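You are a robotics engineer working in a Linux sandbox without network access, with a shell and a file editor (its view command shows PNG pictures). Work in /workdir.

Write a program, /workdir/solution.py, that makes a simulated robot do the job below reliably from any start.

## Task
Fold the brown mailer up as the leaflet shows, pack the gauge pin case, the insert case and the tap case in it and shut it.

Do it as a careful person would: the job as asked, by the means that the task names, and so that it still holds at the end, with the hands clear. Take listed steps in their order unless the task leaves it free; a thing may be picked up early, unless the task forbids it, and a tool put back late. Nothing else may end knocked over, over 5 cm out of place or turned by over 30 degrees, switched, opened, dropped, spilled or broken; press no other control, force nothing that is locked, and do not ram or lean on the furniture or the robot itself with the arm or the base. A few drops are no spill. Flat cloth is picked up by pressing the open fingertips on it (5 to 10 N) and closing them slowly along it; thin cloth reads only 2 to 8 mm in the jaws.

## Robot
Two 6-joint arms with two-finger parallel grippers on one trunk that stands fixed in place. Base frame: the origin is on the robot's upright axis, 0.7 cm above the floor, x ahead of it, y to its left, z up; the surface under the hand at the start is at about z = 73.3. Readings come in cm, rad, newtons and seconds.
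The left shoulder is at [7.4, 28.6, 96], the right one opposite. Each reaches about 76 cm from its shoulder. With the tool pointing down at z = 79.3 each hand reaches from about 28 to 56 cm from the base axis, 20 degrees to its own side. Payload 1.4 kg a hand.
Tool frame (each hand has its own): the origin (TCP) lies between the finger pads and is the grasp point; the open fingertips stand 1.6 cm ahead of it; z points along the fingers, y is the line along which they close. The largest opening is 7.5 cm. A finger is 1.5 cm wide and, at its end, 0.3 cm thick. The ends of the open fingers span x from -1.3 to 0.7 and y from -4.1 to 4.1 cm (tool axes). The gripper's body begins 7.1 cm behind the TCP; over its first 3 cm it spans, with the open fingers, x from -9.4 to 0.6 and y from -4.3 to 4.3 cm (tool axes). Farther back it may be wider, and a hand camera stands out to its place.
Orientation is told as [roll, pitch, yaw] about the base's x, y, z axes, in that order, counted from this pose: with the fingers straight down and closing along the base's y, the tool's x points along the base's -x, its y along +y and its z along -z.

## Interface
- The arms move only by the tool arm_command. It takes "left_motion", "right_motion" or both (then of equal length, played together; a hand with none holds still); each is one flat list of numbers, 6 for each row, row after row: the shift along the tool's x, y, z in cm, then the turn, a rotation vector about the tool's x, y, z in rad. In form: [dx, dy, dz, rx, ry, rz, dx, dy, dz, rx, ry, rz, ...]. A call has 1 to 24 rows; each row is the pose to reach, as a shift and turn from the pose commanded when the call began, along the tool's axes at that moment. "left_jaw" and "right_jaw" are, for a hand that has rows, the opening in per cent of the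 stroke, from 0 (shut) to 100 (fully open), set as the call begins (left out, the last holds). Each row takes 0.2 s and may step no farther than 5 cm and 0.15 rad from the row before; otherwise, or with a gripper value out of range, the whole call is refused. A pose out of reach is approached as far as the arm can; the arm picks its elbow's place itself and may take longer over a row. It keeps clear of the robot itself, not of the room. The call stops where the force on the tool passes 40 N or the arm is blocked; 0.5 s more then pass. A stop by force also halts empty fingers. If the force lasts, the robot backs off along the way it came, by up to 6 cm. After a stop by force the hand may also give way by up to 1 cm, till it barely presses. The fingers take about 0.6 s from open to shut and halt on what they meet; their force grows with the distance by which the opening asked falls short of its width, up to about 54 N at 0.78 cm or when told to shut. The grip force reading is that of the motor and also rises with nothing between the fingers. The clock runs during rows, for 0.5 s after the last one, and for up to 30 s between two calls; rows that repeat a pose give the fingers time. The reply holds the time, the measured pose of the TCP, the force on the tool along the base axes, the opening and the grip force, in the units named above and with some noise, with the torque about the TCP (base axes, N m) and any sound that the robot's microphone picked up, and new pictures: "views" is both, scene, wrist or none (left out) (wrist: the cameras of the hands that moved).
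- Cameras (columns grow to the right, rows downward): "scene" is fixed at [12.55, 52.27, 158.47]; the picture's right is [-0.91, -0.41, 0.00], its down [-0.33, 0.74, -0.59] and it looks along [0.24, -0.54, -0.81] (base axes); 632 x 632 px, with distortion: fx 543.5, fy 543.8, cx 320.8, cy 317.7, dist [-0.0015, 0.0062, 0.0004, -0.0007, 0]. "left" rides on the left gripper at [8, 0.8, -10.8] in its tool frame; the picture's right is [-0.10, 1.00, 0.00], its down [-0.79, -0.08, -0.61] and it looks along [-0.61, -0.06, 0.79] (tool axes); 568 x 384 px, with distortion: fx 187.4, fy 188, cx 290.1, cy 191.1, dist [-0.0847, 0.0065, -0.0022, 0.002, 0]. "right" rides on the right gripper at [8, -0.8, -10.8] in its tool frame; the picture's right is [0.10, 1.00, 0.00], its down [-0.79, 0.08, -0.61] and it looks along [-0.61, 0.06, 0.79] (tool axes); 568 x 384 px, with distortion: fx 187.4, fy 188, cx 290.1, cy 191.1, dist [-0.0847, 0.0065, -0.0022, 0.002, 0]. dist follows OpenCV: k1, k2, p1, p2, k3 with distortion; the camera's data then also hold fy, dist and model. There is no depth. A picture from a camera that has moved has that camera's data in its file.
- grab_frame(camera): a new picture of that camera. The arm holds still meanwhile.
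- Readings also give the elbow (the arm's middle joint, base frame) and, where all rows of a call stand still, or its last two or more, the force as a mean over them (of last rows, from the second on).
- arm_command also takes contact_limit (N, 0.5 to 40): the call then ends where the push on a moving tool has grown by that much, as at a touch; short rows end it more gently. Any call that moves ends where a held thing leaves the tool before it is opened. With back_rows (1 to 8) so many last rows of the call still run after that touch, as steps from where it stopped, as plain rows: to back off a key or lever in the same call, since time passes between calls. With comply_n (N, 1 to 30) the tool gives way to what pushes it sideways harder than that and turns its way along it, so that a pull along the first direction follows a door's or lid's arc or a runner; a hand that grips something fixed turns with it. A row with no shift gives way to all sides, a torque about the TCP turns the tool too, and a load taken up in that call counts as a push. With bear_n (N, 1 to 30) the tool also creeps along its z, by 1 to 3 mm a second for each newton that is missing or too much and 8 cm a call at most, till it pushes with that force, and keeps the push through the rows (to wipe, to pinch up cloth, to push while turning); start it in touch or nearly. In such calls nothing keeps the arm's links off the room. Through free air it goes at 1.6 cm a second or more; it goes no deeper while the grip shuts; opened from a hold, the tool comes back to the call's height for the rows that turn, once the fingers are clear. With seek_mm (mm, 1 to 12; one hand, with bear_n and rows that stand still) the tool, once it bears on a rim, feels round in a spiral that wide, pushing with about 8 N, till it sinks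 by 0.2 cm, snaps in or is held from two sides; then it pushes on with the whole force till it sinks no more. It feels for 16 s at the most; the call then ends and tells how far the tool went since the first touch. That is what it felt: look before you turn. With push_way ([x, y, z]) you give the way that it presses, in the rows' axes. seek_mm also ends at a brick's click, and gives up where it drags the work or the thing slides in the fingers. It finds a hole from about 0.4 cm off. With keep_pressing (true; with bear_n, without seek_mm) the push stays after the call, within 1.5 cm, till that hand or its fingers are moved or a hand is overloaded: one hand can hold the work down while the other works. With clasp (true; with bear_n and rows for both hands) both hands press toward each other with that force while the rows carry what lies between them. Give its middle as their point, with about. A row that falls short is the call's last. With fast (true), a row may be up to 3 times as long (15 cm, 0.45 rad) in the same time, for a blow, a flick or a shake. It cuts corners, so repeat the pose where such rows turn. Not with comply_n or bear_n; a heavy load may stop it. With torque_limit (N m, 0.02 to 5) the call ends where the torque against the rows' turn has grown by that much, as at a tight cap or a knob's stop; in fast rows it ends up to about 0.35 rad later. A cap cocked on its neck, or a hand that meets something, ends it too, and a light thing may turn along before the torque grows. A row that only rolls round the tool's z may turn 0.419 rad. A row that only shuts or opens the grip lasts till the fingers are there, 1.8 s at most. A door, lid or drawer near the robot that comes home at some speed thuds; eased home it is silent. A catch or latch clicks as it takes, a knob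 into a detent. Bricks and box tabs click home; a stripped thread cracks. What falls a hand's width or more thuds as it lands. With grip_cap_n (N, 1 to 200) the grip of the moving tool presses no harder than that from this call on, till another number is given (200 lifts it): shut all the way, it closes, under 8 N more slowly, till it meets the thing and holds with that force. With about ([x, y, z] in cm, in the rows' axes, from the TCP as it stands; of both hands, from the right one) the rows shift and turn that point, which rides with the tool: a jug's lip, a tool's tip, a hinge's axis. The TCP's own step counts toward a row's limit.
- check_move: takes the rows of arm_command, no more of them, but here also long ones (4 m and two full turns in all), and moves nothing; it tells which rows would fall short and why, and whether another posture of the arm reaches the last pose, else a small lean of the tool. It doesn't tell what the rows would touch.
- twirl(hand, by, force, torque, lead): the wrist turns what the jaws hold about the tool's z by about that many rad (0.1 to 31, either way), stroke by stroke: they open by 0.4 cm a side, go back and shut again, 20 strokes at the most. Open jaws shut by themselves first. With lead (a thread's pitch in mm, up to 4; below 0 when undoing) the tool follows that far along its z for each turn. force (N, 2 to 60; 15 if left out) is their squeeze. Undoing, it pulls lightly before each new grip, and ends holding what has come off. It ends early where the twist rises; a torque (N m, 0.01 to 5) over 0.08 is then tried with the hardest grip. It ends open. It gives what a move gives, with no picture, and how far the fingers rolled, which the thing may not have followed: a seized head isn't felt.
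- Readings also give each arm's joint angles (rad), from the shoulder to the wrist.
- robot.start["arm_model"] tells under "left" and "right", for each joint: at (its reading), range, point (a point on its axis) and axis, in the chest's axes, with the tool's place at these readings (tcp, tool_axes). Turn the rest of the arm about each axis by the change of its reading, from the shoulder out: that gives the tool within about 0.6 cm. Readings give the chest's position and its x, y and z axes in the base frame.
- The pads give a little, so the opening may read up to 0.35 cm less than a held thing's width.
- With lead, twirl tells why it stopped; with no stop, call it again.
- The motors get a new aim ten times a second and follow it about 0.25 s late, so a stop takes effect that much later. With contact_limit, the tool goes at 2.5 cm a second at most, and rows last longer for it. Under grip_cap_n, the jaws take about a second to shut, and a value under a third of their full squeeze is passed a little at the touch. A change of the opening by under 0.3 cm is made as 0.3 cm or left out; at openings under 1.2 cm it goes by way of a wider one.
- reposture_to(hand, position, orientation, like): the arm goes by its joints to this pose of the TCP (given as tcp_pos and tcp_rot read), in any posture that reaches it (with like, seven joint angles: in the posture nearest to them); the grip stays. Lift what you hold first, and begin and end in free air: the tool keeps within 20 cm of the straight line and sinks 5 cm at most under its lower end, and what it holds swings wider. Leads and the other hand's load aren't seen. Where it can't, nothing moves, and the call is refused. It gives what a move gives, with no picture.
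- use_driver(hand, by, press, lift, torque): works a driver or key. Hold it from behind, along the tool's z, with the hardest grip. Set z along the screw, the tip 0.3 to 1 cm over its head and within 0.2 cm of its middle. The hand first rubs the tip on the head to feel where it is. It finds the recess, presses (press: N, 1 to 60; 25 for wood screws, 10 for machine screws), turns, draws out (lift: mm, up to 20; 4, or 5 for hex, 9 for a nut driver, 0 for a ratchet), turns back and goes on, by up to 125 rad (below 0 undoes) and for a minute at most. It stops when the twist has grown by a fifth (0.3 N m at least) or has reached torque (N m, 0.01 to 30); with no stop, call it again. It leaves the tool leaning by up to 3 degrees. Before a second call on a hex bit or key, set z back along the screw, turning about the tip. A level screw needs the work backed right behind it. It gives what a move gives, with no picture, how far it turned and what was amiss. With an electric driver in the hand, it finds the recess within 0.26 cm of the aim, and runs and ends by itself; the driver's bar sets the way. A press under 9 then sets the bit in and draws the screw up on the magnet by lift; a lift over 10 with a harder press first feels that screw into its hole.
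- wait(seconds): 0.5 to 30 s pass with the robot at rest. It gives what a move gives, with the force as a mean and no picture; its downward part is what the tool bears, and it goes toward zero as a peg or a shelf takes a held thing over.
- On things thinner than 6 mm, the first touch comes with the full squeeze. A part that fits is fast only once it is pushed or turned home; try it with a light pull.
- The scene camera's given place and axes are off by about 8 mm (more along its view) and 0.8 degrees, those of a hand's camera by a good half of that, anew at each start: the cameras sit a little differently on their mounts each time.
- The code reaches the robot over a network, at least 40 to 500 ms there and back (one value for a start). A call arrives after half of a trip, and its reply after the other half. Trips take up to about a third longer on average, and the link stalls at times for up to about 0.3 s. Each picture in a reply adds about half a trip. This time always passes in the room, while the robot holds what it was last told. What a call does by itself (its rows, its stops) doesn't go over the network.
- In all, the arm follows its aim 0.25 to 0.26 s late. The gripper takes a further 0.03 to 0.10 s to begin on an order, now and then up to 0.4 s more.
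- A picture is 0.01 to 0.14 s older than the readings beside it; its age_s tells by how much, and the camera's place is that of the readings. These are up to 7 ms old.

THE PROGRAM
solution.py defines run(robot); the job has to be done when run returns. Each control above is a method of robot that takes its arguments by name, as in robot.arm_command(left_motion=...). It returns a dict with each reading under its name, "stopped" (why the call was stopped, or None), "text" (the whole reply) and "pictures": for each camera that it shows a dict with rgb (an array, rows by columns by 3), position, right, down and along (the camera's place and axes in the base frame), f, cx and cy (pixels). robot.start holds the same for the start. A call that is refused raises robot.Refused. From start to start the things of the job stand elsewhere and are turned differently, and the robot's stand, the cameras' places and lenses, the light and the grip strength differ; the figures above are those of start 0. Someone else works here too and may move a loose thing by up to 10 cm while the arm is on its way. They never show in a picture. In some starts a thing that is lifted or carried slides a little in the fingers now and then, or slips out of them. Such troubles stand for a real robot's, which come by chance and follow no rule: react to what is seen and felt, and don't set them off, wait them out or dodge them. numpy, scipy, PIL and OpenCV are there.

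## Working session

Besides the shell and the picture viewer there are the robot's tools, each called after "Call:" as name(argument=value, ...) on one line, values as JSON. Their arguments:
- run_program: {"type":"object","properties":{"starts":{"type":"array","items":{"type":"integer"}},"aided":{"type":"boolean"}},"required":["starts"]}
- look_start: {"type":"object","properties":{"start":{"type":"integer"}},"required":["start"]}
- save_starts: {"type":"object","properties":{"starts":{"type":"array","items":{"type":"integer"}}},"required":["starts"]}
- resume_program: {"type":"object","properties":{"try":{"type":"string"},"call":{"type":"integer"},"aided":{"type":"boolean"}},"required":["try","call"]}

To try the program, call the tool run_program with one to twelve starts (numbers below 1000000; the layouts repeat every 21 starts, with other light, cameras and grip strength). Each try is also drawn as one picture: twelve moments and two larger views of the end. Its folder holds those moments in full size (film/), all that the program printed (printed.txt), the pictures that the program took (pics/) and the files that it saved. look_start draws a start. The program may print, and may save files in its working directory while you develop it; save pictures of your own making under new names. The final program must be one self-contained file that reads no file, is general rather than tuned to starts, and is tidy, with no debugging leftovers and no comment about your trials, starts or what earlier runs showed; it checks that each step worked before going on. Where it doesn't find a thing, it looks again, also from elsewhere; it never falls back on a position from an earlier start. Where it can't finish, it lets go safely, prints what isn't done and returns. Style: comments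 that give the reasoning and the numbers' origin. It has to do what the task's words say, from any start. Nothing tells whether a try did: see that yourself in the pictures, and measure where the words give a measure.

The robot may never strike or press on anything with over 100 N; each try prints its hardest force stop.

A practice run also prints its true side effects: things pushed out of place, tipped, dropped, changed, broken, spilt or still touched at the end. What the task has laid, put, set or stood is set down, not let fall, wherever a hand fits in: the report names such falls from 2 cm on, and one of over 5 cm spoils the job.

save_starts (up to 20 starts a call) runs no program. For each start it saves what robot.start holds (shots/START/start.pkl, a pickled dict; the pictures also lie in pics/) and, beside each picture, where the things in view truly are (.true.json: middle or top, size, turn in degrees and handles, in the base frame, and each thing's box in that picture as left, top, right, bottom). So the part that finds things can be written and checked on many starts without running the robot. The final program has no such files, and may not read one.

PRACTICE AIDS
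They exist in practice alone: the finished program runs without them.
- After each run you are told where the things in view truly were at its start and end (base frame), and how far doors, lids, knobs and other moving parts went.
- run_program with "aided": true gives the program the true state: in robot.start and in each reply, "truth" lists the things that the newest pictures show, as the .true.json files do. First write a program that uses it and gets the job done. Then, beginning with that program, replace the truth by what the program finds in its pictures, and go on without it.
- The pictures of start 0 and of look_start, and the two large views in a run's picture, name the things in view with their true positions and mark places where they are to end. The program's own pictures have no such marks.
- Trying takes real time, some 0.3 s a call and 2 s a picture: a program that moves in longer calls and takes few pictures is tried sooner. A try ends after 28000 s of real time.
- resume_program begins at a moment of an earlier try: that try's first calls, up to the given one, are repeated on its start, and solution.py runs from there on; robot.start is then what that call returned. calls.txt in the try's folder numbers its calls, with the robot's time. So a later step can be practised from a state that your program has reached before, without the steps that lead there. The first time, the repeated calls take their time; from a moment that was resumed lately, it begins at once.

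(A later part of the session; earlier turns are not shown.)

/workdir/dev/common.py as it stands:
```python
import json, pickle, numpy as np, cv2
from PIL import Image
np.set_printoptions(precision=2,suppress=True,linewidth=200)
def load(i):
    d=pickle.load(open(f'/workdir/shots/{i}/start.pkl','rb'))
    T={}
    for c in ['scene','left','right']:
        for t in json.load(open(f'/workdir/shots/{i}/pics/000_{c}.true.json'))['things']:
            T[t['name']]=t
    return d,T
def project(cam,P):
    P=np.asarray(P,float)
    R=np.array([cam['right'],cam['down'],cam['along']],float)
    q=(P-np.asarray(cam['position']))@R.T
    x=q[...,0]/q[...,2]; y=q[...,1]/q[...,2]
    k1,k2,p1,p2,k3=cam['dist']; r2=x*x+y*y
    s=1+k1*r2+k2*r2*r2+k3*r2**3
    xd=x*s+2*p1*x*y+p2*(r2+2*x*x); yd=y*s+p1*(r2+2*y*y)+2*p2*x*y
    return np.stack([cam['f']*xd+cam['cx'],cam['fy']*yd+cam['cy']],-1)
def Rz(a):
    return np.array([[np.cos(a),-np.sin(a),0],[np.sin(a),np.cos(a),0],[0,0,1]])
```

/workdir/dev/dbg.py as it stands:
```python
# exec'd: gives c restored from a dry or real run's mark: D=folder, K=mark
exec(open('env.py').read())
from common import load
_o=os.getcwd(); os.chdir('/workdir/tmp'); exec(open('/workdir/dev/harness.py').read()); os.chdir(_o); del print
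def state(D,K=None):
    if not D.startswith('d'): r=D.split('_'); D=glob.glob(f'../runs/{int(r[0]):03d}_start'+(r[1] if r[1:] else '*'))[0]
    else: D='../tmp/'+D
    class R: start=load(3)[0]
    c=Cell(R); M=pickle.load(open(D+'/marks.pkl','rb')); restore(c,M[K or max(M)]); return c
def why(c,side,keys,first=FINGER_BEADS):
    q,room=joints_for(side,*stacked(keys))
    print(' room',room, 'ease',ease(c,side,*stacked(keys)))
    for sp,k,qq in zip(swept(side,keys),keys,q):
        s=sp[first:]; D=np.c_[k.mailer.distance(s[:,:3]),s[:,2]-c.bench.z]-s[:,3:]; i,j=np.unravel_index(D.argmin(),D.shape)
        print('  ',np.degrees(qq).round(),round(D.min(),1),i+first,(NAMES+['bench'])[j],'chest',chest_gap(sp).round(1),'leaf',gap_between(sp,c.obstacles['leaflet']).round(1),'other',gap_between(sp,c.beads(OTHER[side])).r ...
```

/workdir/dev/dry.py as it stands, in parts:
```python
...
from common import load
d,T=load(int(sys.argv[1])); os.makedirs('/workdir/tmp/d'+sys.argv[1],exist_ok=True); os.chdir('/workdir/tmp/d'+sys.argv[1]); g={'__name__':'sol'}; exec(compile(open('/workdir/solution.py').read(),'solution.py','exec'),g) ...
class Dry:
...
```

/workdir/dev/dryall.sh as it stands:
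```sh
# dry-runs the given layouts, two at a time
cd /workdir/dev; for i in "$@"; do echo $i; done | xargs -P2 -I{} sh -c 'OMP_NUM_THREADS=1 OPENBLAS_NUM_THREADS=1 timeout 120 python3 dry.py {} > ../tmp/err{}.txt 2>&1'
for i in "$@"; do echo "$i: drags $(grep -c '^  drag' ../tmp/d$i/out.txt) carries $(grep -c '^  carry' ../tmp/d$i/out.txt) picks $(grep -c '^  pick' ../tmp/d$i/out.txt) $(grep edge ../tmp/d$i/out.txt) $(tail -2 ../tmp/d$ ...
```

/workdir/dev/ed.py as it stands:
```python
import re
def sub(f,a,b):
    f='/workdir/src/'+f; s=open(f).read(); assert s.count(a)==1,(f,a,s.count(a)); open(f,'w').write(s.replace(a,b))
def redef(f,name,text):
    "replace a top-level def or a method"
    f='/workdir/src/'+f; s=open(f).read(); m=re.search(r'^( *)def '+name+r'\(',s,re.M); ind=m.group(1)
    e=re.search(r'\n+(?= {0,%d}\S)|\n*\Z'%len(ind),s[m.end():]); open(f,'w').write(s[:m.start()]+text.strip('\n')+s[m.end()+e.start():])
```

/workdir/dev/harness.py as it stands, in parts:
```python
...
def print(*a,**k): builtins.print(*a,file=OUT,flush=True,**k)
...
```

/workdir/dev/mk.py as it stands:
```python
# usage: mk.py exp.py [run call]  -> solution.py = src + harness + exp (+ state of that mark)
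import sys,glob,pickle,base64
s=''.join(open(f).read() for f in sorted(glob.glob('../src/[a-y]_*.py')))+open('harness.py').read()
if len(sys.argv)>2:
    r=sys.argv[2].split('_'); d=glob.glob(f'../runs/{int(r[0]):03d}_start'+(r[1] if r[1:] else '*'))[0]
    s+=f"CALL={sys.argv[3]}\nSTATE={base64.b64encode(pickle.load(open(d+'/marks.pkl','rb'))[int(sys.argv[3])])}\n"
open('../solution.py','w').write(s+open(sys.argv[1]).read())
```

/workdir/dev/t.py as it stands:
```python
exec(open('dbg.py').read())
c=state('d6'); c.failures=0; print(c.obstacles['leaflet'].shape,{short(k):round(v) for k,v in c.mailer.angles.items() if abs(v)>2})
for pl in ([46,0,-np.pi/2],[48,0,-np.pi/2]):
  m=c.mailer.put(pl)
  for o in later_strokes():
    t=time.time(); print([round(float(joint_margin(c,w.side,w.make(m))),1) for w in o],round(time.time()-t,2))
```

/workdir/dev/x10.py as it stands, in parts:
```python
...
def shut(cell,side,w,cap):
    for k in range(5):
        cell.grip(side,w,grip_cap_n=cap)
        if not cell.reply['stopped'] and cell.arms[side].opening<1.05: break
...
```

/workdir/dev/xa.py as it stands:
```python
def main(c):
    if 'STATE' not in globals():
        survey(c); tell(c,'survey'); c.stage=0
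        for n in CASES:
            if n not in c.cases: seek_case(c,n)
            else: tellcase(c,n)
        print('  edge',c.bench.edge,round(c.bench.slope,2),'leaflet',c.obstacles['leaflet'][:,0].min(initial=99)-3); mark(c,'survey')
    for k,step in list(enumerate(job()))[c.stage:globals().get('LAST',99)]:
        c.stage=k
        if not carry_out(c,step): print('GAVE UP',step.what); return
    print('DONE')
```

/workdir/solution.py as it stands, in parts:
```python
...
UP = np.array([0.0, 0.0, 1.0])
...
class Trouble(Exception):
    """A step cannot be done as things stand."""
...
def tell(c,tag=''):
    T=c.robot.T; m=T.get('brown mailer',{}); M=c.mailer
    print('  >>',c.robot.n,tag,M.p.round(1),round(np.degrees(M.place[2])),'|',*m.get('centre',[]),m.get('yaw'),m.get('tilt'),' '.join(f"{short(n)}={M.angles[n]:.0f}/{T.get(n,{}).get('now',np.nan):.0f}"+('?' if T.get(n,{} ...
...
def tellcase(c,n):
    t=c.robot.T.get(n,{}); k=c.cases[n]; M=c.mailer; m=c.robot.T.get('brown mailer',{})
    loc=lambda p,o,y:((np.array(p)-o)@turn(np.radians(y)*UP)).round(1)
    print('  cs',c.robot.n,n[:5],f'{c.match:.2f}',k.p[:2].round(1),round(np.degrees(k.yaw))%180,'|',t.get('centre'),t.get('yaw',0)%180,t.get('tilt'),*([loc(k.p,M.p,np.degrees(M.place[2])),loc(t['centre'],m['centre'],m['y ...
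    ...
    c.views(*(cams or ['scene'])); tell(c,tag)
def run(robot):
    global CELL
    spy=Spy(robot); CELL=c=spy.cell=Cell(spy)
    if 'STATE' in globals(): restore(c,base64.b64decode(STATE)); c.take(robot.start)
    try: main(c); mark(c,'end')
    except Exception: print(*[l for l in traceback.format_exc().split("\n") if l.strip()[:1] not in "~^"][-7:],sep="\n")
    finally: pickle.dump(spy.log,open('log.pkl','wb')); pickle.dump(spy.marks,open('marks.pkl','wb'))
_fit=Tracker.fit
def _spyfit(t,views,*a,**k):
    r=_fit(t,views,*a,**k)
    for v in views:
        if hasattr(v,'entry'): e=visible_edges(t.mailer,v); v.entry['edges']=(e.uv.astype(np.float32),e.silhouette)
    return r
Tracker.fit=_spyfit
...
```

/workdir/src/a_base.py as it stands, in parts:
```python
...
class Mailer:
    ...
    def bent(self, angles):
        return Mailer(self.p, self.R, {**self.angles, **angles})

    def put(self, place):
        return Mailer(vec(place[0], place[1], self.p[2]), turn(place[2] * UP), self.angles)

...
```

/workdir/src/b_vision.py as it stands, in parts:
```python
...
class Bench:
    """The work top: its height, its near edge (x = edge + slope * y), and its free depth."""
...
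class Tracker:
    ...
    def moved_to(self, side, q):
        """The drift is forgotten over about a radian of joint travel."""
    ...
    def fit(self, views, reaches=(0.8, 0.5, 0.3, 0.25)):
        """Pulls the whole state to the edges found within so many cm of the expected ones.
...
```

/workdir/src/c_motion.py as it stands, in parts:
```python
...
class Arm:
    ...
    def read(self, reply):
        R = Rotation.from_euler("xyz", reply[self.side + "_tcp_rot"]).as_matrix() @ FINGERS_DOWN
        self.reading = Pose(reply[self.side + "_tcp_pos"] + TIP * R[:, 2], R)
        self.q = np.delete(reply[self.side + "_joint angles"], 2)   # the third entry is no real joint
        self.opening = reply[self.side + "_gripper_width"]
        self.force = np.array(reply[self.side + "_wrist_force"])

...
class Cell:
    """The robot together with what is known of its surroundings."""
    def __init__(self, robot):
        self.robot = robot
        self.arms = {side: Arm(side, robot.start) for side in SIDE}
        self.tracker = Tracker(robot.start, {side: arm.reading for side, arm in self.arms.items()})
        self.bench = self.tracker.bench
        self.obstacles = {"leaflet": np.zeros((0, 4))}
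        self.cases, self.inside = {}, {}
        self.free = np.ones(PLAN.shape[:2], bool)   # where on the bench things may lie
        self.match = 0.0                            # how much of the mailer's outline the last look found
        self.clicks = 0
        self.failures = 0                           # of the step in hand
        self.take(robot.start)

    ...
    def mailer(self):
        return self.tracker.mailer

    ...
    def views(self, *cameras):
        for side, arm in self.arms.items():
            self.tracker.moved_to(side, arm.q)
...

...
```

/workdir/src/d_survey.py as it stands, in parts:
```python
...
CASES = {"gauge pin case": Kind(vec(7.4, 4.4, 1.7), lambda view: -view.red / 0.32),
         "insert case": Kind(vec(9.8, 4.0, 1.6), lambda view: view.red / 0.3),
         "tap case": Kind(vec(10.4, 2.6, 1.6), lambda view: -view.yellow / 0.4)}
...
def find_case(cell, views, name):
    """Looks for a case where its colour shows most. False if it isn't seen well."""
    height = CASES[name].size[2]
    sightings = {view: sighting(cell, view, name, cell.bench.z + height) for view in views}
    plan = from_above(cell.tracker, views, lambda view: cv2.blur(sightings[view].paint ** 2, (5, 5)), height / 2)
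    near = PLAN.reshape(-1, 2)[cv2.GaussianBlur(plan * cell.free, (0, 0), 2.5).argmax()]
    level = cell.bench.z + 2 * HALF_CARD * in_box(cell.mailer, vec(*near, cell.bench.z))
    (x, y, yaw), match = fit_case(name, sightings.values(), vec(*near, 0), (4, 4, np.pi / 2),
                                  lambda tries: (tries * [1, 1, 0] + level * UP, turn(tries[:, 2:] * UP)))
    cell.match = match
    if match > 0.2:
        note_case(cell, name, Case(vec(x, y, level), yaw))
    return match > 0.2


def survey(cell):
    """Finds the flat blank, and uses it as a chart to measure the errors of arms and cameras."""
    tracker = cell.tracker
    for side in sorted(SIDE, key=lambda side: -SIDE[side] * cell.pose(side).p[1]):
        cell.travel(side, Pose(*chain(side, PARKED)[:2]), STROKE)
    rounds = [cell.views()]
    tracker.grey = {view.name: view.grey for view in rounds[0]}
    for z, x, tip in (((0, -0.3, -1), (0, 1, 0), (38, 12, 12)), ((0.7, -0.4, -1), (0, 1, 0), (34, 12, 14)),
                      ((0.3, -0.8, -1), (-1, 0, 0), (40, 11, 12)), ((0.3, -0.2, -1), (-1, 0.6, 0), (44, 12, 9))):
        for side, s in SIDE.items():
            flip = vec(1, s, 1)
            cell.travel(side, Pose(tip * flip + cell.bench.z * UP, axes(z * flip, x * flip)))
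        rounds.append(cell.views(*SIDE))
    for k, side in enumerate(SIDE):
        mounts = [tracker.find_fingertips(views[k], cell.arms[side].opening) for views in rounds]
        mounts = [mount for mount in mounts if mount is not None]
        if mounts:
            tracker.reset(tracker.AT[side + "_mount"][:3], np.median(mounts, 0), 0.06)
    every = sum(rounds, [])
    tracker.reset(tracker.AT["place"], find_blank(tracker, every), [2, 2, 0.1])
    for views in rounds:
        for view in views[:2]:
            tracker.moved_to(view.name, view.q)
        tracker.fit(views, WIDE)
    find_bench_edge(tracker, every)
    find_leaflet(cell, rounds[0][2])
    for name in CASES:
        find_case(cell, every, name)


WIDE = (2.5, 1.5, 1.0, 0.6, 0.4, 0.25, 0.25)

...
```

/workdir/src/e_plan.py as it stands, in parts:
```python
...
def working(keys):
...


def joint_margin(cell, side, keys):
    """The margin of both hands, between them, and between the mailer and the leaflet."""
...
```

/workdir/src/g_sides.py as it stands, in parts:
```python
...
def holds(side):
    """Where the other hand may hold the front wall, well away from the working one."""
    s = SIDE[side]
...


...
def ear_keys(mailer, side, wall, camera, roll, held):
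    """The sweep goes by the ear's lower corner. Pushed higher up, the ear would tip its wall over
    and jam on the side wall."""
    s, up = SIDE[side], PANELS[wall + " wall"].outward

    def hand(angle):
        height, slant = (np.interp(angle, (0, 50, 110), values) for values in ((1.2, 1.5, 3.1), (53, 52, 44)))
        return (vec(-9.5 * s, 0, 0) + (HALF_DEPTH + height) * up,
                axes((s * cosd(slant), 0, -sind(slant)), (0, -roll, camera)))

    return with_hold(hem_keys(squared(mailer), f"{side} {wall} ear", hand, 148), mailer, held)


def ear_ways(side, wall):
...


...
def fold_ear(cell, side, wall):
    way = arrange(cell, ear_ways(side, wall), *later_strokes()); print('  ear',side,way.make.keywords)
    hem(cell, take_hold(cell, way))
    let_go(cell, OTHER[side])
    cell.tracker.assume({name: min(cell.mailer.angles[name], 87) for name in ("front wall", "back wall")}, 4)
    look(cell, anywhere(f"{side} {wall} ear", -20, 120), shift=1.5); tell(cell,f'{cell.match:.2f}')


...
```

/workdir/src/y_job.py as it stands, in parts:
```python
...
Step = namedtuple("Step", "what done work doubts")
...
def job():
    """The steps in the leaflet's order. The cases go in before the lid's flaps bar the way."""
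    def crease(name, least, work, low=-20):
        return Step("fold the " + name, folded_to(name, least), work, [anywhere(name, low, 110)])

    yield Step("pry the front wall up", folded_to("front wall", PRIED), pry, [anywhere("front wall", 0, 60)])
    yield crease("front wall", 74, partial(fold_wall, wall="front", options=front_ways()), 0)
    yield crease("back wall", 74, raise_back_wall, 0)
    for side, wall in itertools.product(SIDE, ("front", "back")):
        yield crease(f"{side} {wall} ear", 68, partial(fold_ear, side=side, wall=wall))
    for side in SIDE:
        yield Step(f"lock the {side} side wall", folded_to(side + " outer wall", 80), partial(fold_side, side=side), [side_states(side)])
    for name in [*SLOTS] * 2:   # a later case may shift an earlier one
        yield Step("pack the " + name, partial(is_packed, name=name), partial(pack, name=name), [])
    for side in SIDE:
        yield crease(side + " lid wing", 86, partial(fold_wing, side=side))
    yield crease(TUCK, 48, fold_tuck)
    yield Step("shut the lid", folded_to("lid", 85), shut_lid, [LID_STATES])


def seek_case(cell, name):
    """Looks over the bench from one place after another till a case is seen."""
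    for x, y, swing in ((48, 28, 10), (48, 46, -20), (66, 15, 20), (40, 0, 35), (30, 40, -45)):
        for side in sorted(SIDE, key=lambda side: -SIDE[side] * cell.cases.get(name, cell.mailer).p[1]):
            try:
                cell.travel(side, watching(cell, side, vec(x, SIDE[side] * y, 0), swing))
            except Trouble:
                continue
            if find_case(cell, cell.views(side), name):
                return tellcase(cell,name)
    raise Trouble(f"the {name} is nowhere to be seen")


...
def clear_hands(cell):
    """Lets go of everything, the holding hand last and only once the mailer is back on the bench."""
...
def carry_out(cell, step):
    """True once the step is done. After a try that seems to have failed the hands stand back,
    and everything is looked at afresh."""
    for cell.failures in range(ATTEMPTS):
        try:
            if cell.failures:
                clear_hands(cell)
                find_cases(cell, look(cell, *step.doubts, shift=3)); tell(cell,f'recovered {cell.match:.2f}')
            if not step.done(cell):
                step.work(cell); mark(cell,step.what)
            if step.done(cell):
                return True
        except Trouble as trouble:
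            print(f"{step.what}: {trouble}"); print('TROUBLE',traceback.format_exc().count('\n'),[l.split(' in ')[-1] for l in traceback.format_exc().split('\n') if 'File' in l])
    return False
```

```bash
cd /workdir/dev; cat > t2.py <<'EOF'
exec(open('ed.py').read())
sub('g_sides.py','''for values in ((1.2, 1.5, 3.1), (53, 52, 44)))''','''for values in course)''')
sub('g_sides.py','''PANELS[wall + " wall"].outward

''','''PANELS[wall + " wall"].outward
    # The fingers' heels have to clear the side wall in front, and the wrist the lid's wing behind.
    course = {"front": ((1.2, 1.5, 3.1), (53, 52, 44)), "back": ((1.1, 1.3, 2.8), (50, 49, 39))}[wall]

''')
EOF
python3 t2.py; python3 t.py | head -4;  python3 mk.py xa.py; sh dryall.sh 7 9 4 2 13 6 | cut -c1-200
```

```text
(198, 4) {'FW': 90, 'BW': 90, 'RFE': -12, 'RBE': -12, 'LFE': -12, 'LBE': -12}
[2.1, 2.1, 0.7, 3.0, 3.0, 0.7, 2.5, 3.0, 0.7, 1.8, 3.0, 0.7] 0.39
[0.9, 0.9, 0.7, 0.3, 0.3, 0.3, -4.4, -4.4, -4.4, -4.4, -4.4, -4.4] 0.27
[-1.0, 3.0, -1.5, -0.3, 2.8, -2.5] 0.23
7: drags 1 carries 7 picks 6   edge 17.5 -0.06 leaflet 65.0 DONE == MARK 478 end t 862.6999999999994 cpu 33 
9: drags 1 carries 7 picks 6   edge 18.5 0.09 leaflet 56.0 DONE == MARK 485 end t 879.8 cpu 49 
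4: drags 1 carries 7 picks 5   edge 17.0 0.06 leaflet 59.0 DONE == MARK 518 end t 913.6999999999988 cpu 33 
2: drags 0 carries 7 picks 6   edge 20.5 -0.03 leaflet 72.0 DONE == MARK 471 end t 843.3999999999996 cpu 44 
13: drags 1 carries 6 picks 6   edge 16.5 -0.03 leaflet 63.0 DONE == MARK 477 end t 885.999999999999 cpu 39 
6: drags 1 carries 7 picks 6   edge 17.0 -0.03 leaflet 64.0 DONE == MARK 498 end t 889.8999999999995 cpu 41 
```

```bash
cd /workdir/dev; grep 'carry\|MARK' ../tmp/d6/out.txt | sed -E 's/== MARK [0-9]+ (.*) t .*/\1/; s/ *carry.*goal/C/; s/fold the //' | tr '\n' '|'; cat > t.py <<'EOF'
exec(open('dbg.py').read())
c=state('49_5',165); c.failures=0
for bw in (90,83):
  m=c.mailer.put([46,0,-np.pi/2]).bent({'back wall':bw})
  print([round(float(joint_margin(c,w.side,w.make(m))),1) for w in ear_ways('left','back')])
why(c,'left',working(ear_keys(m.bent({'back wall':90}),'left','back',1,0,holds('left')[0])))
EOF
python3 t.py
```

```text
survey|pry the front wall up|front wall|C [ 38.   4. -40.]|back wall|C [ 44.     4.   -90.01]|left front ear|left back ear|right front ear|right back ear|lock the left side wall|lock the right side wall|pack the gauge pin case|C [ 42.     4.   -80.01]|pack the insert case|C [  42.      4.   -110.01]|pack the tap case|C [  34.      8.   -100.01]|left lid wing|C [ 32.     0.   -70.01]|right lid wing|tuck flap|C [ 36.     4.   -70.01]|shut the lid|end|[2.2, 2.2, 0.5, 1.4, 1.4, 0.5, -4.5, -4.5, -4.5, -4.4, -4.4, -4.4]
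[2.4, 2.4, 0.5, 1.7, 1.7, 0.5, -1.9, -1.9, -1.9, -3.3, -3.3, -3.3]
 room [0.31 0.32 0.45 0.41 0.36 0.3  0.27 0.27 0.27 0.42 0.56] ease 2.6968604800033735
   [-1. 71. 53. 56. 50. 88.] 4.1 37 bench chest 8.1 leaf 22.7 other 29.6
   [ 1. 74. 54. 51. 50. 91.] 1.8 37 bench chest 7.7 leaf 21.5 other 28.0
   [ 2. 64. 76. 39. 49. 92.] 1.5 54 left lid wing chest 9.4 leaf 24.9 other 25.4
   [ 3. 61. 82. 34. 47. 94.] 1.1 54 left lid wing chest 9.9 leaf 26.0 other 23.8
   [ 5. 61. 85. 29. 43. 97.] 1.0 41 left inner wall chest 9.9 leaf 26.0 other 21.8
   [  7.  61.  85.  26.  39. 101.] 0.7 41 left inner wall chest 9.8 leaf 25.4 other 20.1
   [  8.  62.  83.  25.  40. 102.] 0.3 38 left lid wing chest 9.7 leaf 24.8 other 19.5
   [  8.  61.  85.  24.  40. 103.] 0.4 38 left lid wing chest 9.8 leaf 25.4 other 20.0
   [  8.  62.  83.  25.  40. 102.] 0.3 38 left lid wing chest 9.7 leaf 24.8 other 19.5
   [ 3. 62. 81. 33. 42. 94.] 1.3 37 bench chest 9.7 leaf 25.7 other 23.4
   [-3. 60. 79. 45. 42. 86.] 4.0 37 bench chest 10.1 leaf 28.0 other 27.1
```

```bash
cd /workdir/dev; cat > t2.py <<'EOF'
exec(open('ed.py').read())
sub('y_job.py','''            if find_case(cell, cell.views(side), name):
                return tellcase(cell,name)
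''','''            if find_case(cell, cell.views(side), name):
                tellcase(cell,name)
                return
''')
sub('d_survey.py','    cell.match = match\n','    cell.match = match #dbg\n')
sub('d_survey.py','''    for views in rounds:
        for view in views[:2]:
            tracker.moved_to(view.name, view.q)
        tracker.fit(views, WIDE)
''','''    for views in rounds:
        for view in views[:2]:
            tracker.moved_to(view.name, view.q)
        match = tracker.fit(views, WIDE); print('  round',round(match,2))
        if match < 0.5:
            raise Trouble("the blank was not seen well, or has been moved meanwhile")
''')
sub('d_survey.py','''    for name in CASES:
        find_case(cell, every, name)
''','''    for name in CASES:
        find_case(cell, every, name)
    cell.surveyed = True
    tell(cell,'survey'); print('  edge',cell.bench.edge,round(cell.bench.slope,2),'leaflet',cell.obstacles['leaflet'][:,0].min(initial=99)-3); [tellcase(cell,n) for n in cell.cases]
''')
sub('c_motion.py','        self.clicks = 0\n','        self.surveyed = False\n        self.clicks = 0\n')
sub('y_job.py','''    yield Step("pry the front''','''    yield Step("find the mailer", lambda cell: cell.surveyed, survey, [])
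    for name in CASES:
        yield Step("find the " + name, lambda cell, name=name: name in cell.cases, partial(seek_case, name=name), [])
    yield Step("pry the front''')
sub('y_job.py','            if cell.failures:\n','            if cell.failures and cell.surveyed:\n')
open('../src/z_run.py','w').write('''

def run(robot):
    cell, steps = Cell(robot), list(job())
    while steps and carry_out(cell, steps[0]):
        steps.pop(0)
    undone = list(dict.fromkeys(step.what for step in steps))
    try:
        clear_hands(cell)
    except Trouble as trouble:
        undone.append(f"take the hands clear ({trouble})")
    print("Not done: " + "; ".join(undone) if undone else "The mailer is packed and shut.")
''')
open('xa.py','w').write('''def main(c):
    S=list(job()); first=0
    if 'STATE' in globals():
        first=c.stage if hasattr(c,'stage3') else c.stage+4+(c.stage>0); c.surveyed=True
    c.stage3=1
    for k,step in list(enumerate(S))[first:globals().get('LAST',99)]:
        if k: c.stage=k
        if not carry_out(c,step): print('GAVE UP',step.what); break
    else: print('DONE')
    clear_hands(c)
''')
EOF
python3 t2.py; cat > fin.py <<'EOF'
# builds the tidy solution.py: src without debug statements
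import glob,re
out=[]
for l in ''.join(open(f).read() for f in sorted(glob.glob('/workdir/src/[a-z]_*.py'))).split('\n'):
    D=r"(print\('(  |TROUBLE)|tell\(cell|hand\(cell|snap\(cell|tellcase\(cell|mark\(cell)"
    if re.match(r"\s*"+D,l) or l.endswith('#dbg'): continue
    out.append(re.sub(r"; "+D+".*","",l))
s='\n'.join(out); compile(s,'s','exec'); open('/workdir/solution.py','w').write(s); print(len(out),'lines; longest',max(map(len,out)))
EOF
python3 fin.py; grep -n 'scores' ../src/*.py; sed -n '/^class Tracker/,/def refresh/p' ../src/b_vision.py
```

```text
2340 lines; longest 137
../src/b_vision.py:299:        found, scores = zip(*(fingertip_pixel(view, arm, opening, sign) for sign in (1, -1)))
../src/b_vision.py:300:        if min(scores) < 0.8:
../src/b_vision.py:325:        scores = np.zeros(len(shapes))
../src/b_vision.py:346:                scores[k] += area * (GRID * pixel) ** 2 + 0.6 * (np.minimum(strength, 1) - 0.5).sum()
../src/b_vision.py:347:        self.scores = scores
../src/b_vision.py:348:        return shapes[np.argmax(scores)]
class Tracker:
    """A Kalman filter over all that the pictures can tell.

    It holds each arm's joint offsets (a steady part, and one that drifts with the posture), how
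    each camera sits, the bench's height, and the mailer's pose and crease angles.
    """

    AT = spans(left_offset=6, left_drift=6, left_mount=6, right_offset=6, right_drift=6, right_mount=6,
               scene=6, bench=1, place=3, lift=3, creases=len(CREASES))
    DRIFT = np.radians(vec(0.12, 0.15, 0.15, 0.25, 0.25, 0.3))

    def __init__(self, start, poses):
        self.bench = Bench()
        self.grey, self.given, self.posture = {}, {}, {}
        for name, picture in start["pictures"].items():
            view = View(name, picture)
            p, R = poses[name][:2] if name in SIDE else (np.zeros(3), np.eye(3))
            self.given[name] = ((view.p - p) @ R, R.T @ view.R)
        # The spreads are those that the robot's description names.
        arm = np.r_[np.radians([0.7, 0.7, 0.7, 1.8, 1.8, 1.8]), self.DRIFT, [0.5] * 3, [0.007] * 3]
        spread = np.r_[arm, arm, [1.0] * 3, [0.014] * 3, 1.0, np.full(6 + len(CREASES), 0.002)]
        self.x = np.zeros(len(spread))
        self.x[self.AT["bench"]] = self.bench.z
        self.P = np.diag(spread ** 2)
        self.refresh()

    def part(self, name):
        return self.x[self.AT[name]]

    def offset(self, side):
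        """True joint angles minus their readings."""
        return self.part(side + "_offset") + self.part(side + "_drift")

    def refresh(self):
```

```bash
cd /workdir/dev; cat > t2.py <<'EOF'
exec(open('ed.py').read())
sub('b_vision.py','        self.scores = scores\n','        self.scores = scores #dbg\n')
sub('b_vision.py','''        # The spreads are those that the robot's description names.
''','''        self.begin()

    def begin(self):
        """Starts afresh, with the spreads that the robot's description names."""
''')
sub('b_vision.py','''self.x[self.AT["bench"]] = self.bench.z
        self.P''','''self.x[self.AT["bench"]] = Bench().z
        self.P''')
sub('d_survey.py','''    tracker = cell.tracker
    for side in sorted''','''    tracker = cell.tracker
    tracker.begin()
    for side in sorted''')
EOF
python3 t2.py; grep -n -A8 '^class Bench' ../src/b_vision.py; python3 mk.py xa.py; sh dryall.sh 1 14 | cut -c1-200; grep round ../tmp/d1/out.txt | tr '\n' ' '
```

```text
182:class Bench:
183-    """The work top: its height, its near edge (x = edge + slope * y), and its free depth."""
184-
185-    def __init__(self):
186-        self.z, self.edge, self.slope, self.depth = 74.0, 15.0, 0.0, 65.0
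187-
188-    def inward(self, points):
189-        return points[..., 0] - self.edge - self.slope * points[..., 1]
190-
1: drags 1 carries 5 picks 5   edge 23.5 -0.12 leaflet 69.0 DONE == MARK 446 end t 831.8999999999997 cpu 28 
14: drags 1 carries 6 picks 3   edge 31.5 0.12 leaflet 81.0 DONE == MARK 448 end t 830.6999999999992 cpu 22 
  round 0.96   round 0.94   round 0.94   round 0.96   round 0.96 
```

Call:
run_program(starts=[1,2,4,7,9], aided=true)

```text
start 1: the program ran to its end; ended at 1427 s after 942 calls; force stops 0; side effects: none; picture: runs/051_start1/film.png
truly, at the start (base frame, cm): brown mailer middle [41.6, -2.5, 73.4], turned -35.0 degrees; gauge pin case middle [40.9, -23.6, 74.1], turned -95.0 degrees; brown mailer inside top [41.9, -2.2, 73.6], turned -35.0 degrees; insert case middle [30.0, 29.3, 74.1], turned -68.0 degrees; tap case middle [64.5, -28.1, 74.1], turned 48.0 degrees; brown mailer left back ear middle [36.7, 11.0, 73.4], turned to 0.0 degrees (shut 90.0, open 0.0); brown mailer left wall top middle [28.6, 6.8, 73.4], turned to 0.0 degrees (shut 90.0, open 0.0); brown mailer left inner wall middle [26.0, 8.6, 73.4], turned to 0.0 degrees (shut 90.0, open 0.0); brown mailer left outer wall middle [31.2, 4.9, 73.4], turned to -0.0 degrees (shut 90.0, open 0.0); brown mailer left lid wing middle [42.3, 17.2, 73.4], turned to 0.0 degrees (shut 90.0, open 0.0); brown mailer left front ear middle [27.2, -2.3, 73.4], turned to -0.0 degrees (shut 90.0, open 0.0); brown mailer back wall middle [46.4, 4.3, 73.4], turned to -0.0 degrees (shut 90.0, open 0.0); brown mailer lid middle [51.1, 10.9, 73.4], turned to -0.0 degrees (shut 90.0, open 0.0); brown mailer front wall middle [36.8, -9.2, 73.4], turned to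 0.0 degrees (shut 90.0, open 0.0); brown mailer tuck flap middle [55.6, 17.3, 73.4], turned to -0.0 degrees (shut 90.0, open 0.0); brown mailer right front ear middle [46.6, -16.0, 73.4], turned to -0.0 degrees (shut 90.0, open 0.0)
truly, at the end (base frame, cm): brown mailer middle [38.2, -3.7, 73.4], turned -51.0 degrees; brown mailer right wall top middle [44.1, -11.2, 79.3], turned to 88.6 degrees (shut 90.0, open 0.0); brown mailer left wall top middle [32.2, 3.7, 79.3], turned to 78.1 degrees (shut 90.0, open 0.0); brown mailer right lid wing middle [43.6, -10.4, 76.9], turned to 93.3 degrees (shut 90.0, open 0.0); brown mailer right outer wall middle [44.3, -11.4, 76.4], turned to 89.5 degrees (shut 90.0, open 0.0); brown mailer lid middle [38.2, -3.7, 79.0], turned to 91.5 degrees (shut 90.0, open 0.0); brown mailer front wall middle [33.9, -7.1, 76.3], turned to 89.3 degrees (shut 90.0, open 0.0); brown mailer tuck flap middle [34.1, -6.9, 76.2], turned to 88.1 degrees (shut 90.0, open 0.0); brown mailer left outer wall middle [32.0, 4.0, 76.4], turned to 89.6 degrees (shut 90.0, open 0.0); brown mailer left inner wall middle [32.5, 3.4, 76.5], turned to 101.1 degrees (shut 90.0, open 0.0); brown mailer back wall middle [42.3, -0.4, 76.4], turned to 91.1 degrees (shut 90.0, open 0.0)
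truly, parts that move: brown mailer left back ear turns from 90 (shut) to 0 (open) degrees: 0 at the start, -26.8 to 146.6 on the way, 89.5 at the end; brown mailer left wall top turns from 90 (shut) to 0 (open) degrees: 0 at the start, 0 to 81.8 on the way, 78.1 at the end; brown mailer left inner wall turns from 90 (shut) to 0 (open) degrees: 0 at the start, 0 to 119.5 on the way, 101.1 at the end; brown mailer left outer wall turns from 90 (shut) to 0 (open) degrees: -0 at the start, -0 to 90.5 on the way, 89.6 at the end; brown mailer left lid wing turns from 90 (shut) to 0 (open) degrees: 0 at the start, -16.7 to 157.4 on the way, 93.4 at the end; brown mailer left front ear turns from 90 (shut) to 0 (open) degrees: -0 at the start, -41.7 to 150.4 on the way, 89.5 at the end; brown mailer back wall turns from 90 (shut) to 0 (open) degrees: -0 at the start, -0.1 to 147.7 on the way, 91.1 at the end; brown mailer lid turns from 90 (shut) to 0 (open) degrees: -0 at the start, -39.7 to 91.5 on the way, 91.5 at the end

start 2: the program ran to its end; ended at 1567 s after 969 calls; force stops 2, the hardest at 40 N; side effects: none; picture: runs/051_start2/film.png
truly, at the start (base frame, cm): brown mailer middle [34.1, 5.8, 74.2], turned 147.0 degrees; gauge pin case middle [56.6, -18.3, 74.9], turned 173.0 degrees; brown mailer inside top [33.9, 5.4, 74.3], turned 147.0 degrees; insert case middle [35.9, 30.4, 74.8], turned -21.0 degrees; tap case middle [45.4, -25.8, 74.8], turned -148.0 degrees; brown mailer right front ear middle [28.7, 19.1, 74.2], turned to -0.0 degrees (shut 90.0, open 0.0); brown mailer right outer wall middle [23.4, 12.8, 74.2], turned to -0.0 degrees (shut 90.0, open 0.0); brown mailer front wall middle [38.6, 12.7, 74.2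], turned to 0.0 degrees (shut 90.0, open 0.0); brown mailer right wall top middle [20.7, 14.5, 74.2], turned to -0.0 degrees (shut 90.0, open 0.0); brown mailer right inner wall middle [18.1, 16.3, 74.2], turned to 0.0 degrees (shut 90.0, open 0.0); brown mailer right back ear middle [19.7, 5.4, 74.2], turned to 0.0 degrees (shut 90.0, open 0.0); brown mailer back wall middle [29.5, -1.2, 74.2], turned to -0.0 degrees (shut 90.0, open 0.0); brown mailer left front ear middle [48.5, 6.1, 74.2], turned to -0.0 degrees (shut 90.0, open 0.0); brown mailer left outer wall middle [44.8, -1.2, 74.2], turned to -0.0 degrees (shut 90.0, open 0.0); brown mailer right lid wing middle [16.0, -2.1, 74.2], turned to 0.0 degrees (shut 90.0, open 0.0); brown mailer lid middle [25.1, -8.0, 74.2], turned to -0.0 degrees (shut 90.0, open 0.0)
truly, at the end (base frame, cm): brown mailer left wall top middle [32.1, 12.3, 80.0], turned to 86.2 degrees (shut 90.0, open 0.0); brown mailer left lid wing middle [32.5, 11.5, 77.6], turned to 89.7 degrees (shut 90.0, open 0.0); brown mailer left outer wall middle [32.0, 12.6, 77.1], turned to 89.5 degrees (shut 90.0, open 0.0); brown mailer left inner wall middle [32.3, 11.9, 77.2], turned to 93.1 degrees (shut 90.0, open 0.0); brown mailer right wall top middle [38.5, -5.7, 80.0], turned to 86.9 degrees (shut 90.0, open 0.0); brown mailer lid middle [35.4, 3.3, 79.8], turned to 91.5 degrees (shut 90.0, open 0.0); brown mailer right outer wall middle [38.6, -6.0, 77.1], turned to 89.5 degrees (shut 90.0, open 0.0); brown mailer right inner wall middle [38.3, -5.3, 77.2], turned to 92.4 degrees (shut 90.0, open 0.0); brown mailer back wall middle [40.3, 5.0, 77.1], turned to 91.0 degrees (shut 90.0, open 0.0); brown mailer tuck flap middle [30.5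, 1.6, 77.0], turned to 88.0 degrees (shut 90.0, open 0.0); brown mailer front wall middle [30.2, 1.5, 77.1], turned to 89.4 degrees (shut 90.0, open 0.0)
truly, parts that move: brown mailer right front ear turns from 90 (shut) to 0 (open) degrees: -0 at the start, -46.7 to 147.2 on the way, 89.5 at the end; brown mailer right outer wall turns from 90 (shut) to 0 (open) degrees: -0 at the start, -0 to 90.5 on the way, 89.5 at the end; brown mailer front wall turns from 90 (shut) to 0 (open) degrees: 0 at the start, 0 to 153 on the way, 89.4 at the end; brown mailer right wall top turns from 90 (shut) to 0 (open) degrees: -0 at the start, -0.1 to 99 on the way, 86.9 at the end; brown mailer right inner wall turns from 90 (shut) to 0 (open) degrees: 0 at the start, 0 to 95 on the way, 92.4 at the end; brown mailer right back ear turns from 90 (shut) to 0 (open) degrees: 0 at the start, -43.2 to 148.4 on the way, 89.5 at the end; brown mailer back wall turns from 90 (shut) to 0 (open) degrees: -0 at the start, -0 to 151.3 on the way, 91 at the end; brown mailer left front ear turns from 90 (shut) to 0 (open) degrees: -0 at the start, -46.7 to 150.6 on the way, 89.5 at the end

start 4: the program ran to its end; ended at 2121 s after 1350 calls; force stops 0; side effects: none; picture: runs/051_start4/film.png
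truly, at the start (base frame, cm): brown mailer middle [27.7, -5.7, 74.3], turned -96.0 degrees; gauge pin case middle [47.8, -45.3, 75.0], turned 22.0 degrees; brown mailer inside top [28.1, -5.8, 74.5], turned -96.0 degrees; insert case middle [49.3, 24.4, 75.0], turned -136.0 degrees; tap case middle [29.8, -37.5, 75.0], turned -122.0 degrees; brown mailer left outer wall middle [29.1, 7.0, 74.3], turned to -0.0 degrees (shut 90.0, open 0.0); brown mailer left front ear middle [20.9, 7.0, 74.3], turned to -0.0 degrees (shut 90.0, open 0.0); brown mailer left wall top middle [29.5, 10.2, 74.3], turned to 0.0 degrees (shut 90.0, open 0.0); brown mailer front wall middle [19.5, -4.8, 74.3], turned to -0.0 degrees (shut 90.0, open 0.0); brown mailer left back ear middle [37.2, 5.2, 74.3], turned to 0.0 degrees (shut 90.0, open 0.0); brown mailer back wall middle [36.0, -6.6, 74.3], turned to -0.0 degrees (shut 90.0, open 0.0); brown mailer right inner wall middle [25.7, -24.8, 74.3], turned to 0.0 degrees (shut 90.0, open 0.0); brown mailer left inner wall middle [29.8, 13.3, 74.3], turned to 0.0 degrees (shut 90.0, open 0.0); brown mailer right wall top middle [26.0, -21.6, 74.3], turned to 0.0 degrees (shut 90.0, open 0.0); brown mailer right outer wall middle [26.4, -18.4, 74.3], turned to -0.0 degrees (shut 90.0, open 0.0); brown mailer right back ear middle [34.6, -18.4, 74.3], turned to 0.0 degrees (shut 90.0, open 0.0)
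truly, at the end (base frame, cm): brown mailer middle [35.4, 1.4, 74.3], turned -98.0 degrees; brown mailer inside top [35.8, 1.4, 74.5], turned -98.0 degrees; insert case middle [50.5, 34.9, 75.0], turned -173.0 degrees; tap case middle [32.7, -45.8, 75.0], turned 149.0 degrees; brown mailer left lid wing middle [42.6, 11.4, 85.4], turned to -1.2 degrees (shut 90.0, open 0.0); brown mailer right lid wing middle [40.1, -10.1, 85.4], turned to -14.9 degrees (shut 90.0, open 0.0); brown mailer tuck flap middle [41.3, 0.6, 93.2], turned to 0.0 degrees (shut 90.0, open 0.0); brown mailer left wall top middle [36.7, 10.9, 80.2], turned to 81.7 degrees (shut 90.0, open 0.0); brown mailer left outer wall middle [36.8, 11.2, 77.3], turned to 89.6 degrees (shut 90.0, open 0.0); brown mailer left inner wall middle [36.7, 10.5, 77.4], turned to 97.5 degrees (shut 90.0, open 0.0); brown mailer lid middle [41.1, 0.7, 85.4], turned to -0.8 degrees (shut 90.0, open 0.0); brown mailer right inner wall middle [33.0, -16.7, 76.7], turned to 0.2 degrees (shut 90.0, open 0.0); brown mailer right front ear middle [29.7, -9.4, 77.1], turned to 30.3 degrees (shut 90.0, open 0.0); brown mailer right back ear middle [37.2, -8.4, 77.1], turned to 90.0 degrees (shut 90.0, open 0.0); brown mailer right wall top middle [33.3, -14.3, 74.6], turned to 40.3 degrees (shut 90.0, open 0.0); brown mailer right outer wall middle [33.7, -11.2, 74.4], turned to 0.3 degrees (shut 90.0, open 0.0)
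truly, parts that move: brown mailer left outer wall turns from 90 (shut) to 0 (open) degrees: -0 at the start, -0 to 91.1 on the way, 89.6 at the end; brown mailer left front ear turns from 90 (shut) to 0 (open) degrees: -0 at the start, -42.9 to 154.4 on the way, 89.5 at the end; brown mailer left wall top turns from 90 (shut) to 0 (open) degrees: 0 at the start, 0 to 84.7 on the way, 81.7 at the end; brown mailer front wall turns from 90 (shut) to 0 (open) degrees: -0 at the start, -0 to 151.9 on the way, 89.6 at the end; brown mailer left back ear turns from 90 (shut) to 0 (open) degrees: 0 at the start, -37.8 to 149.2 on the way, 89.5 at the end; brown mailer back wall turns from 90 (shut) to 0 (open) degrees: -0 at the start, -0.4 to 150.4 on the way, 89 at the end; brown mailer right inner wall turns from 90 (shut) to 0 (open) degrees: 0 at the start, -0.4 to 13.9 on the way, 0.2 at the end; brown mailer left inner wall turns from 90 (shut) to 0 (open) degrees: 0 at the start, 0 to 122.5 on the way, 97.5 at the end

start 7: the program ran to its end; ended at 1194 s after 777 calls; force stops 4, the hardest at 56 N; side effects: none; picture: runs/051_start7/film.png
truly, at the start (base frame, cm): brown mailer middle [40.5, 16.7, 73.9], turned -151.0 degrees; gauge pin case middle [25.6, -16.3, 74.6], turned -16.0 degrees; brown mailer inside top [40.7, 16.3, 74.1], turned -151.0 degrees; insert case middle [31.9, 38.1, 74.6], turned 30.0 degrees; tap case middle [46.2, -20.6, 74.6], turned 15.0 degrees; brown mailer right back ear middle [34.0, 3.8, 73.9], turned to 0.0 degrees (shut 90.0, open 0.0); brown mailer right lid wing middle [38.9, -3.0, 73.9], turned to 0.0 degrees (shut 90.0, open 0.0); brown mailer right inner wall middle [23.7, 7.5, 73.9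], turned to 0.0 degrees (shut 90.0, open 0.0); brown mailer right wall top middle [26.5, 9.0, 73.9], turned to 0.0 degrees (shut 90.0, open 0.0); brown mailer front wall middle [36.5, 24.0, 73.9], turned to 0.0 degrees (shut 90.0, open 0.0); brown mailer right outer wall middle [29.3, 10.6, 73.9], turned to -0.0 degrees (shut 90.0, open 0.0); brown mailer right front ear middle [26.2, 18.2, 73.9], turned to -0.0 degrees (shut 90.0, open 0.0); brown mailer lid middle [48.4, 2.3, 73.9], turned to -0.0 degrees (shut 90.0, open 0.0); brown mailer left front ear middle [47.0, 29.6, 73.9], turned to -0.0 degrees (shut 90.0, open 0.0); brown mailer back wall middle [44.5, 9.4, 73.9], turned to -0.0 degrees (shut 90.0, open 0.0); brown mailer tuck flap middle [52.1, -4.5, 73.9], turned to -0.0 degrees (shut 90.0, open 0.0)
truly, at the end (base frame, cm): brown mailer middle [35.7, 27.6, 79.3], turned -126.0 degrees; gauge pin case middle [25.6, -16.3, 74.6], turned -16.0 degrees; brown mailer inside top [35.8, 27.5, 78.9], turned -126.0 degrees; insert case middle [32.3, 38.2, 74.6], turned 31.0 degrees; tap case middle [44.8, -36.2, 74.6], turned -10.0 degrees; brown mailer front wall middle [38.1, 25.9, 84.7], turned to 90.7 degrees (shut 90.0, open 0.0); brown mailer right front ear middle [32.0, 17.7, 82.4], turned to 72.9 degrees (shut 90.0, open 0.0); brown mailer right outer wall middle [28.2, 17.3, 79.3], turned to -1.2 degrees (shut 90.0, open 0.0); brown mailer right wall top middle [26.3, 14.7, 79.3], turned to 1.2 degrees (shut 90.0, open 0.0); brown mailer right back ear middle [32.4, 18.4, 76.3], turned to 91.0 degrees (shut 90.0, open 0.0); brown mailer right inner wall middle [24.5, 12.1, 79.3], turned to 1.0 degrees (shut 90.0, open 0.0); brown mailer right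 lid wing middle [38.4, 12.4, 74.3], turned to -1.9 degrees (shut 90.0, open 0.0); brown mailer back wall middle [38.0, 25.9, 73.9], turned to 90.7 degrees (shut 90.0, open 0.0); brown mailer lid middle [44.6, 21.2, 74.4], turned to 5.2 degrees (shut 90.0, open 0.0); brown mailer left inner wall middle [47.7, 33.6, 79.3], turned to 67.2 degrees (shut 90.0, open 0.0); brown mailer left outer wall middle [44.3, 36.1, 79.3], turned to 43.2 degrees (shut 90.0, open 0.0)
truly, parts that move: brown mailer right back ear turns from 90 (shut) to 0 (open) degrees: 0 at the start, -40.1 to 153.1 on the way, 91 at the end; brown mailer right lid wing turns from 90 (shut) to 0 (open) degrees: 0 at the start, -30.1 to 0.2 on the way, -1.9 at the end; brown mailer right inner wall turns from 90 (shut) to 0 (open) degrees: 0 at the start, 0 to 1.1 on the way, 1 at the end; brown mailer right wall top turns from 90 (shut) to 0 (open) degrees: 0 at the start, 0 to 1.3 on the way, 1.2 at the end; brown mailer front wall turns from 90 (shut) to 0 (open) degrees: 0 at the start, 0 to 151.8 on the way, 90.7 at the end; brown mailer right outer wall turns from 90 (shut) to 0 (open) degrees: -0 at the start, -1.2 to 8.2 on the way, -1.2 at the end; brown mailer right front ear turns from 90 (shut) to 0 (open) degrees: -0 at the start, -42.5 to 150.3 on the way, 72.9 at the end; brown mailer lid turns from 90 (shut) to 0 (open) degrees: -0 at the start, -1 to 20.7 on the way, 5.2 at the end

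start 9: the program ran to its end; ended at 1919 s after 1137 calls; force stops 0; side effects: none; picture: runs/051_start9/film.png
truly, at the start (base frame, cm): brown mailer middle [35.7, -3.8, 74.9], turned -139.0 degrees; gauge pin case middle [27.0, -37.4, 75.6], turned -74.0 degrees; brown mailer inside top [36.0, -4.1, 75.0], turned -139.0 degrees; insert case middle [43.9, 30.7, 75.5], turned -101.0 degrees; tap case middle [43.0, -36.8, 75.5], turned 102.0 degrees; brown mailer front wall middle [30.3, 2.5, 74.9], turned to 0.0 degrees (shut 90.0, open 0.0); brown mailer left front ear middle [39.4, 10.1, 74.9], turned to -0.0 degrees (shut 90.0, open 0.0); brown mailer right front ear middle [21.4, -5.4, 74.9], turned to -0.0 degrees (shut 90.0, open 0.0); brown mailer right back ear middle [32.1, -17.7, 74.9], turned to 0.0 degrees (shut 90.0, open 0.0); brown mailer right wall top middle [23.6, -14.2, 74.9], turned to 0.0 degrees (shut 90.0, open 0.0); brown mailer right outer wall middle [26.0, -12.1, 74.9], turned to -0.0 degrees (shut 90.0, open 0.0); brown mailer right inner wall middle [21.2, -16.3, 74.9], turned to 0.0 degrees (shut 90.0, open 0.0); brown mailer left outer wall middle [45.4, 4.5, 74.9], turned to -0.0 degrees (shut 90.0, open 0.0); brown mailer right lid wing middle [38.3, -23.4, 74.9], turned to 0.0 degrees (shut 90.0, open 0.0); brown mailer left wall top middle [47.8, 6.6, 74.9], turned to 0.0 degrees (shut 90.0, open 0.0); brown mailer back wall middle [41.1, -10.1, 74.9], turned to -0.0 degrees (shut 90.0, open 0.0)
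truly, at the end (base frame, cm): brown mailer right wall top middle [34.5, -9.9, 80.7], turned to 87.2 degrees (shut 90.0, open 0.0); brown mailer left wall top middle [29.7, 8.5, 80.7], turned to 79.3 degrees (shut 90.0, open 0.0); brown mailer right outer wall middle [34.6, -10.3, 77.8], turned to 89.5 degrees (shut 90.0, open 0.0); brown mailer right inner wall middle [34.4, -9.6, 77.9], turned to 92.1 degrees (shut 90.0, open 0.0); brown mailer left lid wing middle [30.0, 7.6, 78.3], turned to 92.2 degrees (shut 90.0, open 0.0); brown mailer left outer wall middle [29.6, 8.8, 77.8], turned to 89.6 degrees (shut 90.0, open 0.0); brown mailer left inner wall middle [29.8, 8.1, 77.9], turned to 99.8 degrees (shut 90.0, open 0.0); brown mailer lid middle [32.2, -0.7, 80.4], turned to 91.5 degrees (shut 90.0, open 0.0); brown mailer back wall middle [37.3, 0.6, 77.8], turned to 91.0 degrees (shut 90.0, open 0.0); brown mailer front wall middle [26.8, -2.1, 77.7], turned to 89.4 degrees (shut 90.0, open 0.0); leaflet middle [75.6, -22.0, 88.0], turned -117.0 degrees
truly, parts that move: brown mailer front wall turns from 90 (shut) to 0 (open) degrees: 0 at the start, 0 to 153.1 on the way, 89.4 at the end; brown mailer left front ear turns from 90 (shut) to 0 (open) degrees: -0 at the start, -47.1 to 156.7 on the way, 89.5 at the end; brown mailer right front ear turns from 90 (shut) to 0 (open) degrees: -0 at the start, -47.1 to 155.3 on the way, 89.5 at the end; brown mailer right back ear turns from 90 (shut) to 0 (open) degrees: 0 at the start, -26.4 to 154.1 on the way, 89.5 at the end; brown mailer right wall top turns from 90 (shut) to 0 (open) degrees: 0 at the start, -0.1 to 99.2 on the way, 87.2 at the end; brown mailer right outer wall turns from 90 (shut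) to 0 (open) degrees: -0 at the start, -0 to 90.5 on the way, 89.5 at the end; brown mailer right inner wall turns from 90 (shut) to 0 (open) degrees: 0 at the start, 0 to 94.4 on the way, 92.1 at the end; brown mailer left outer wall turns from 90 (shut) to 0 (open) degrees: -0 at the start, -0.9 to 91.6 on the way, 89.6 at the end
```

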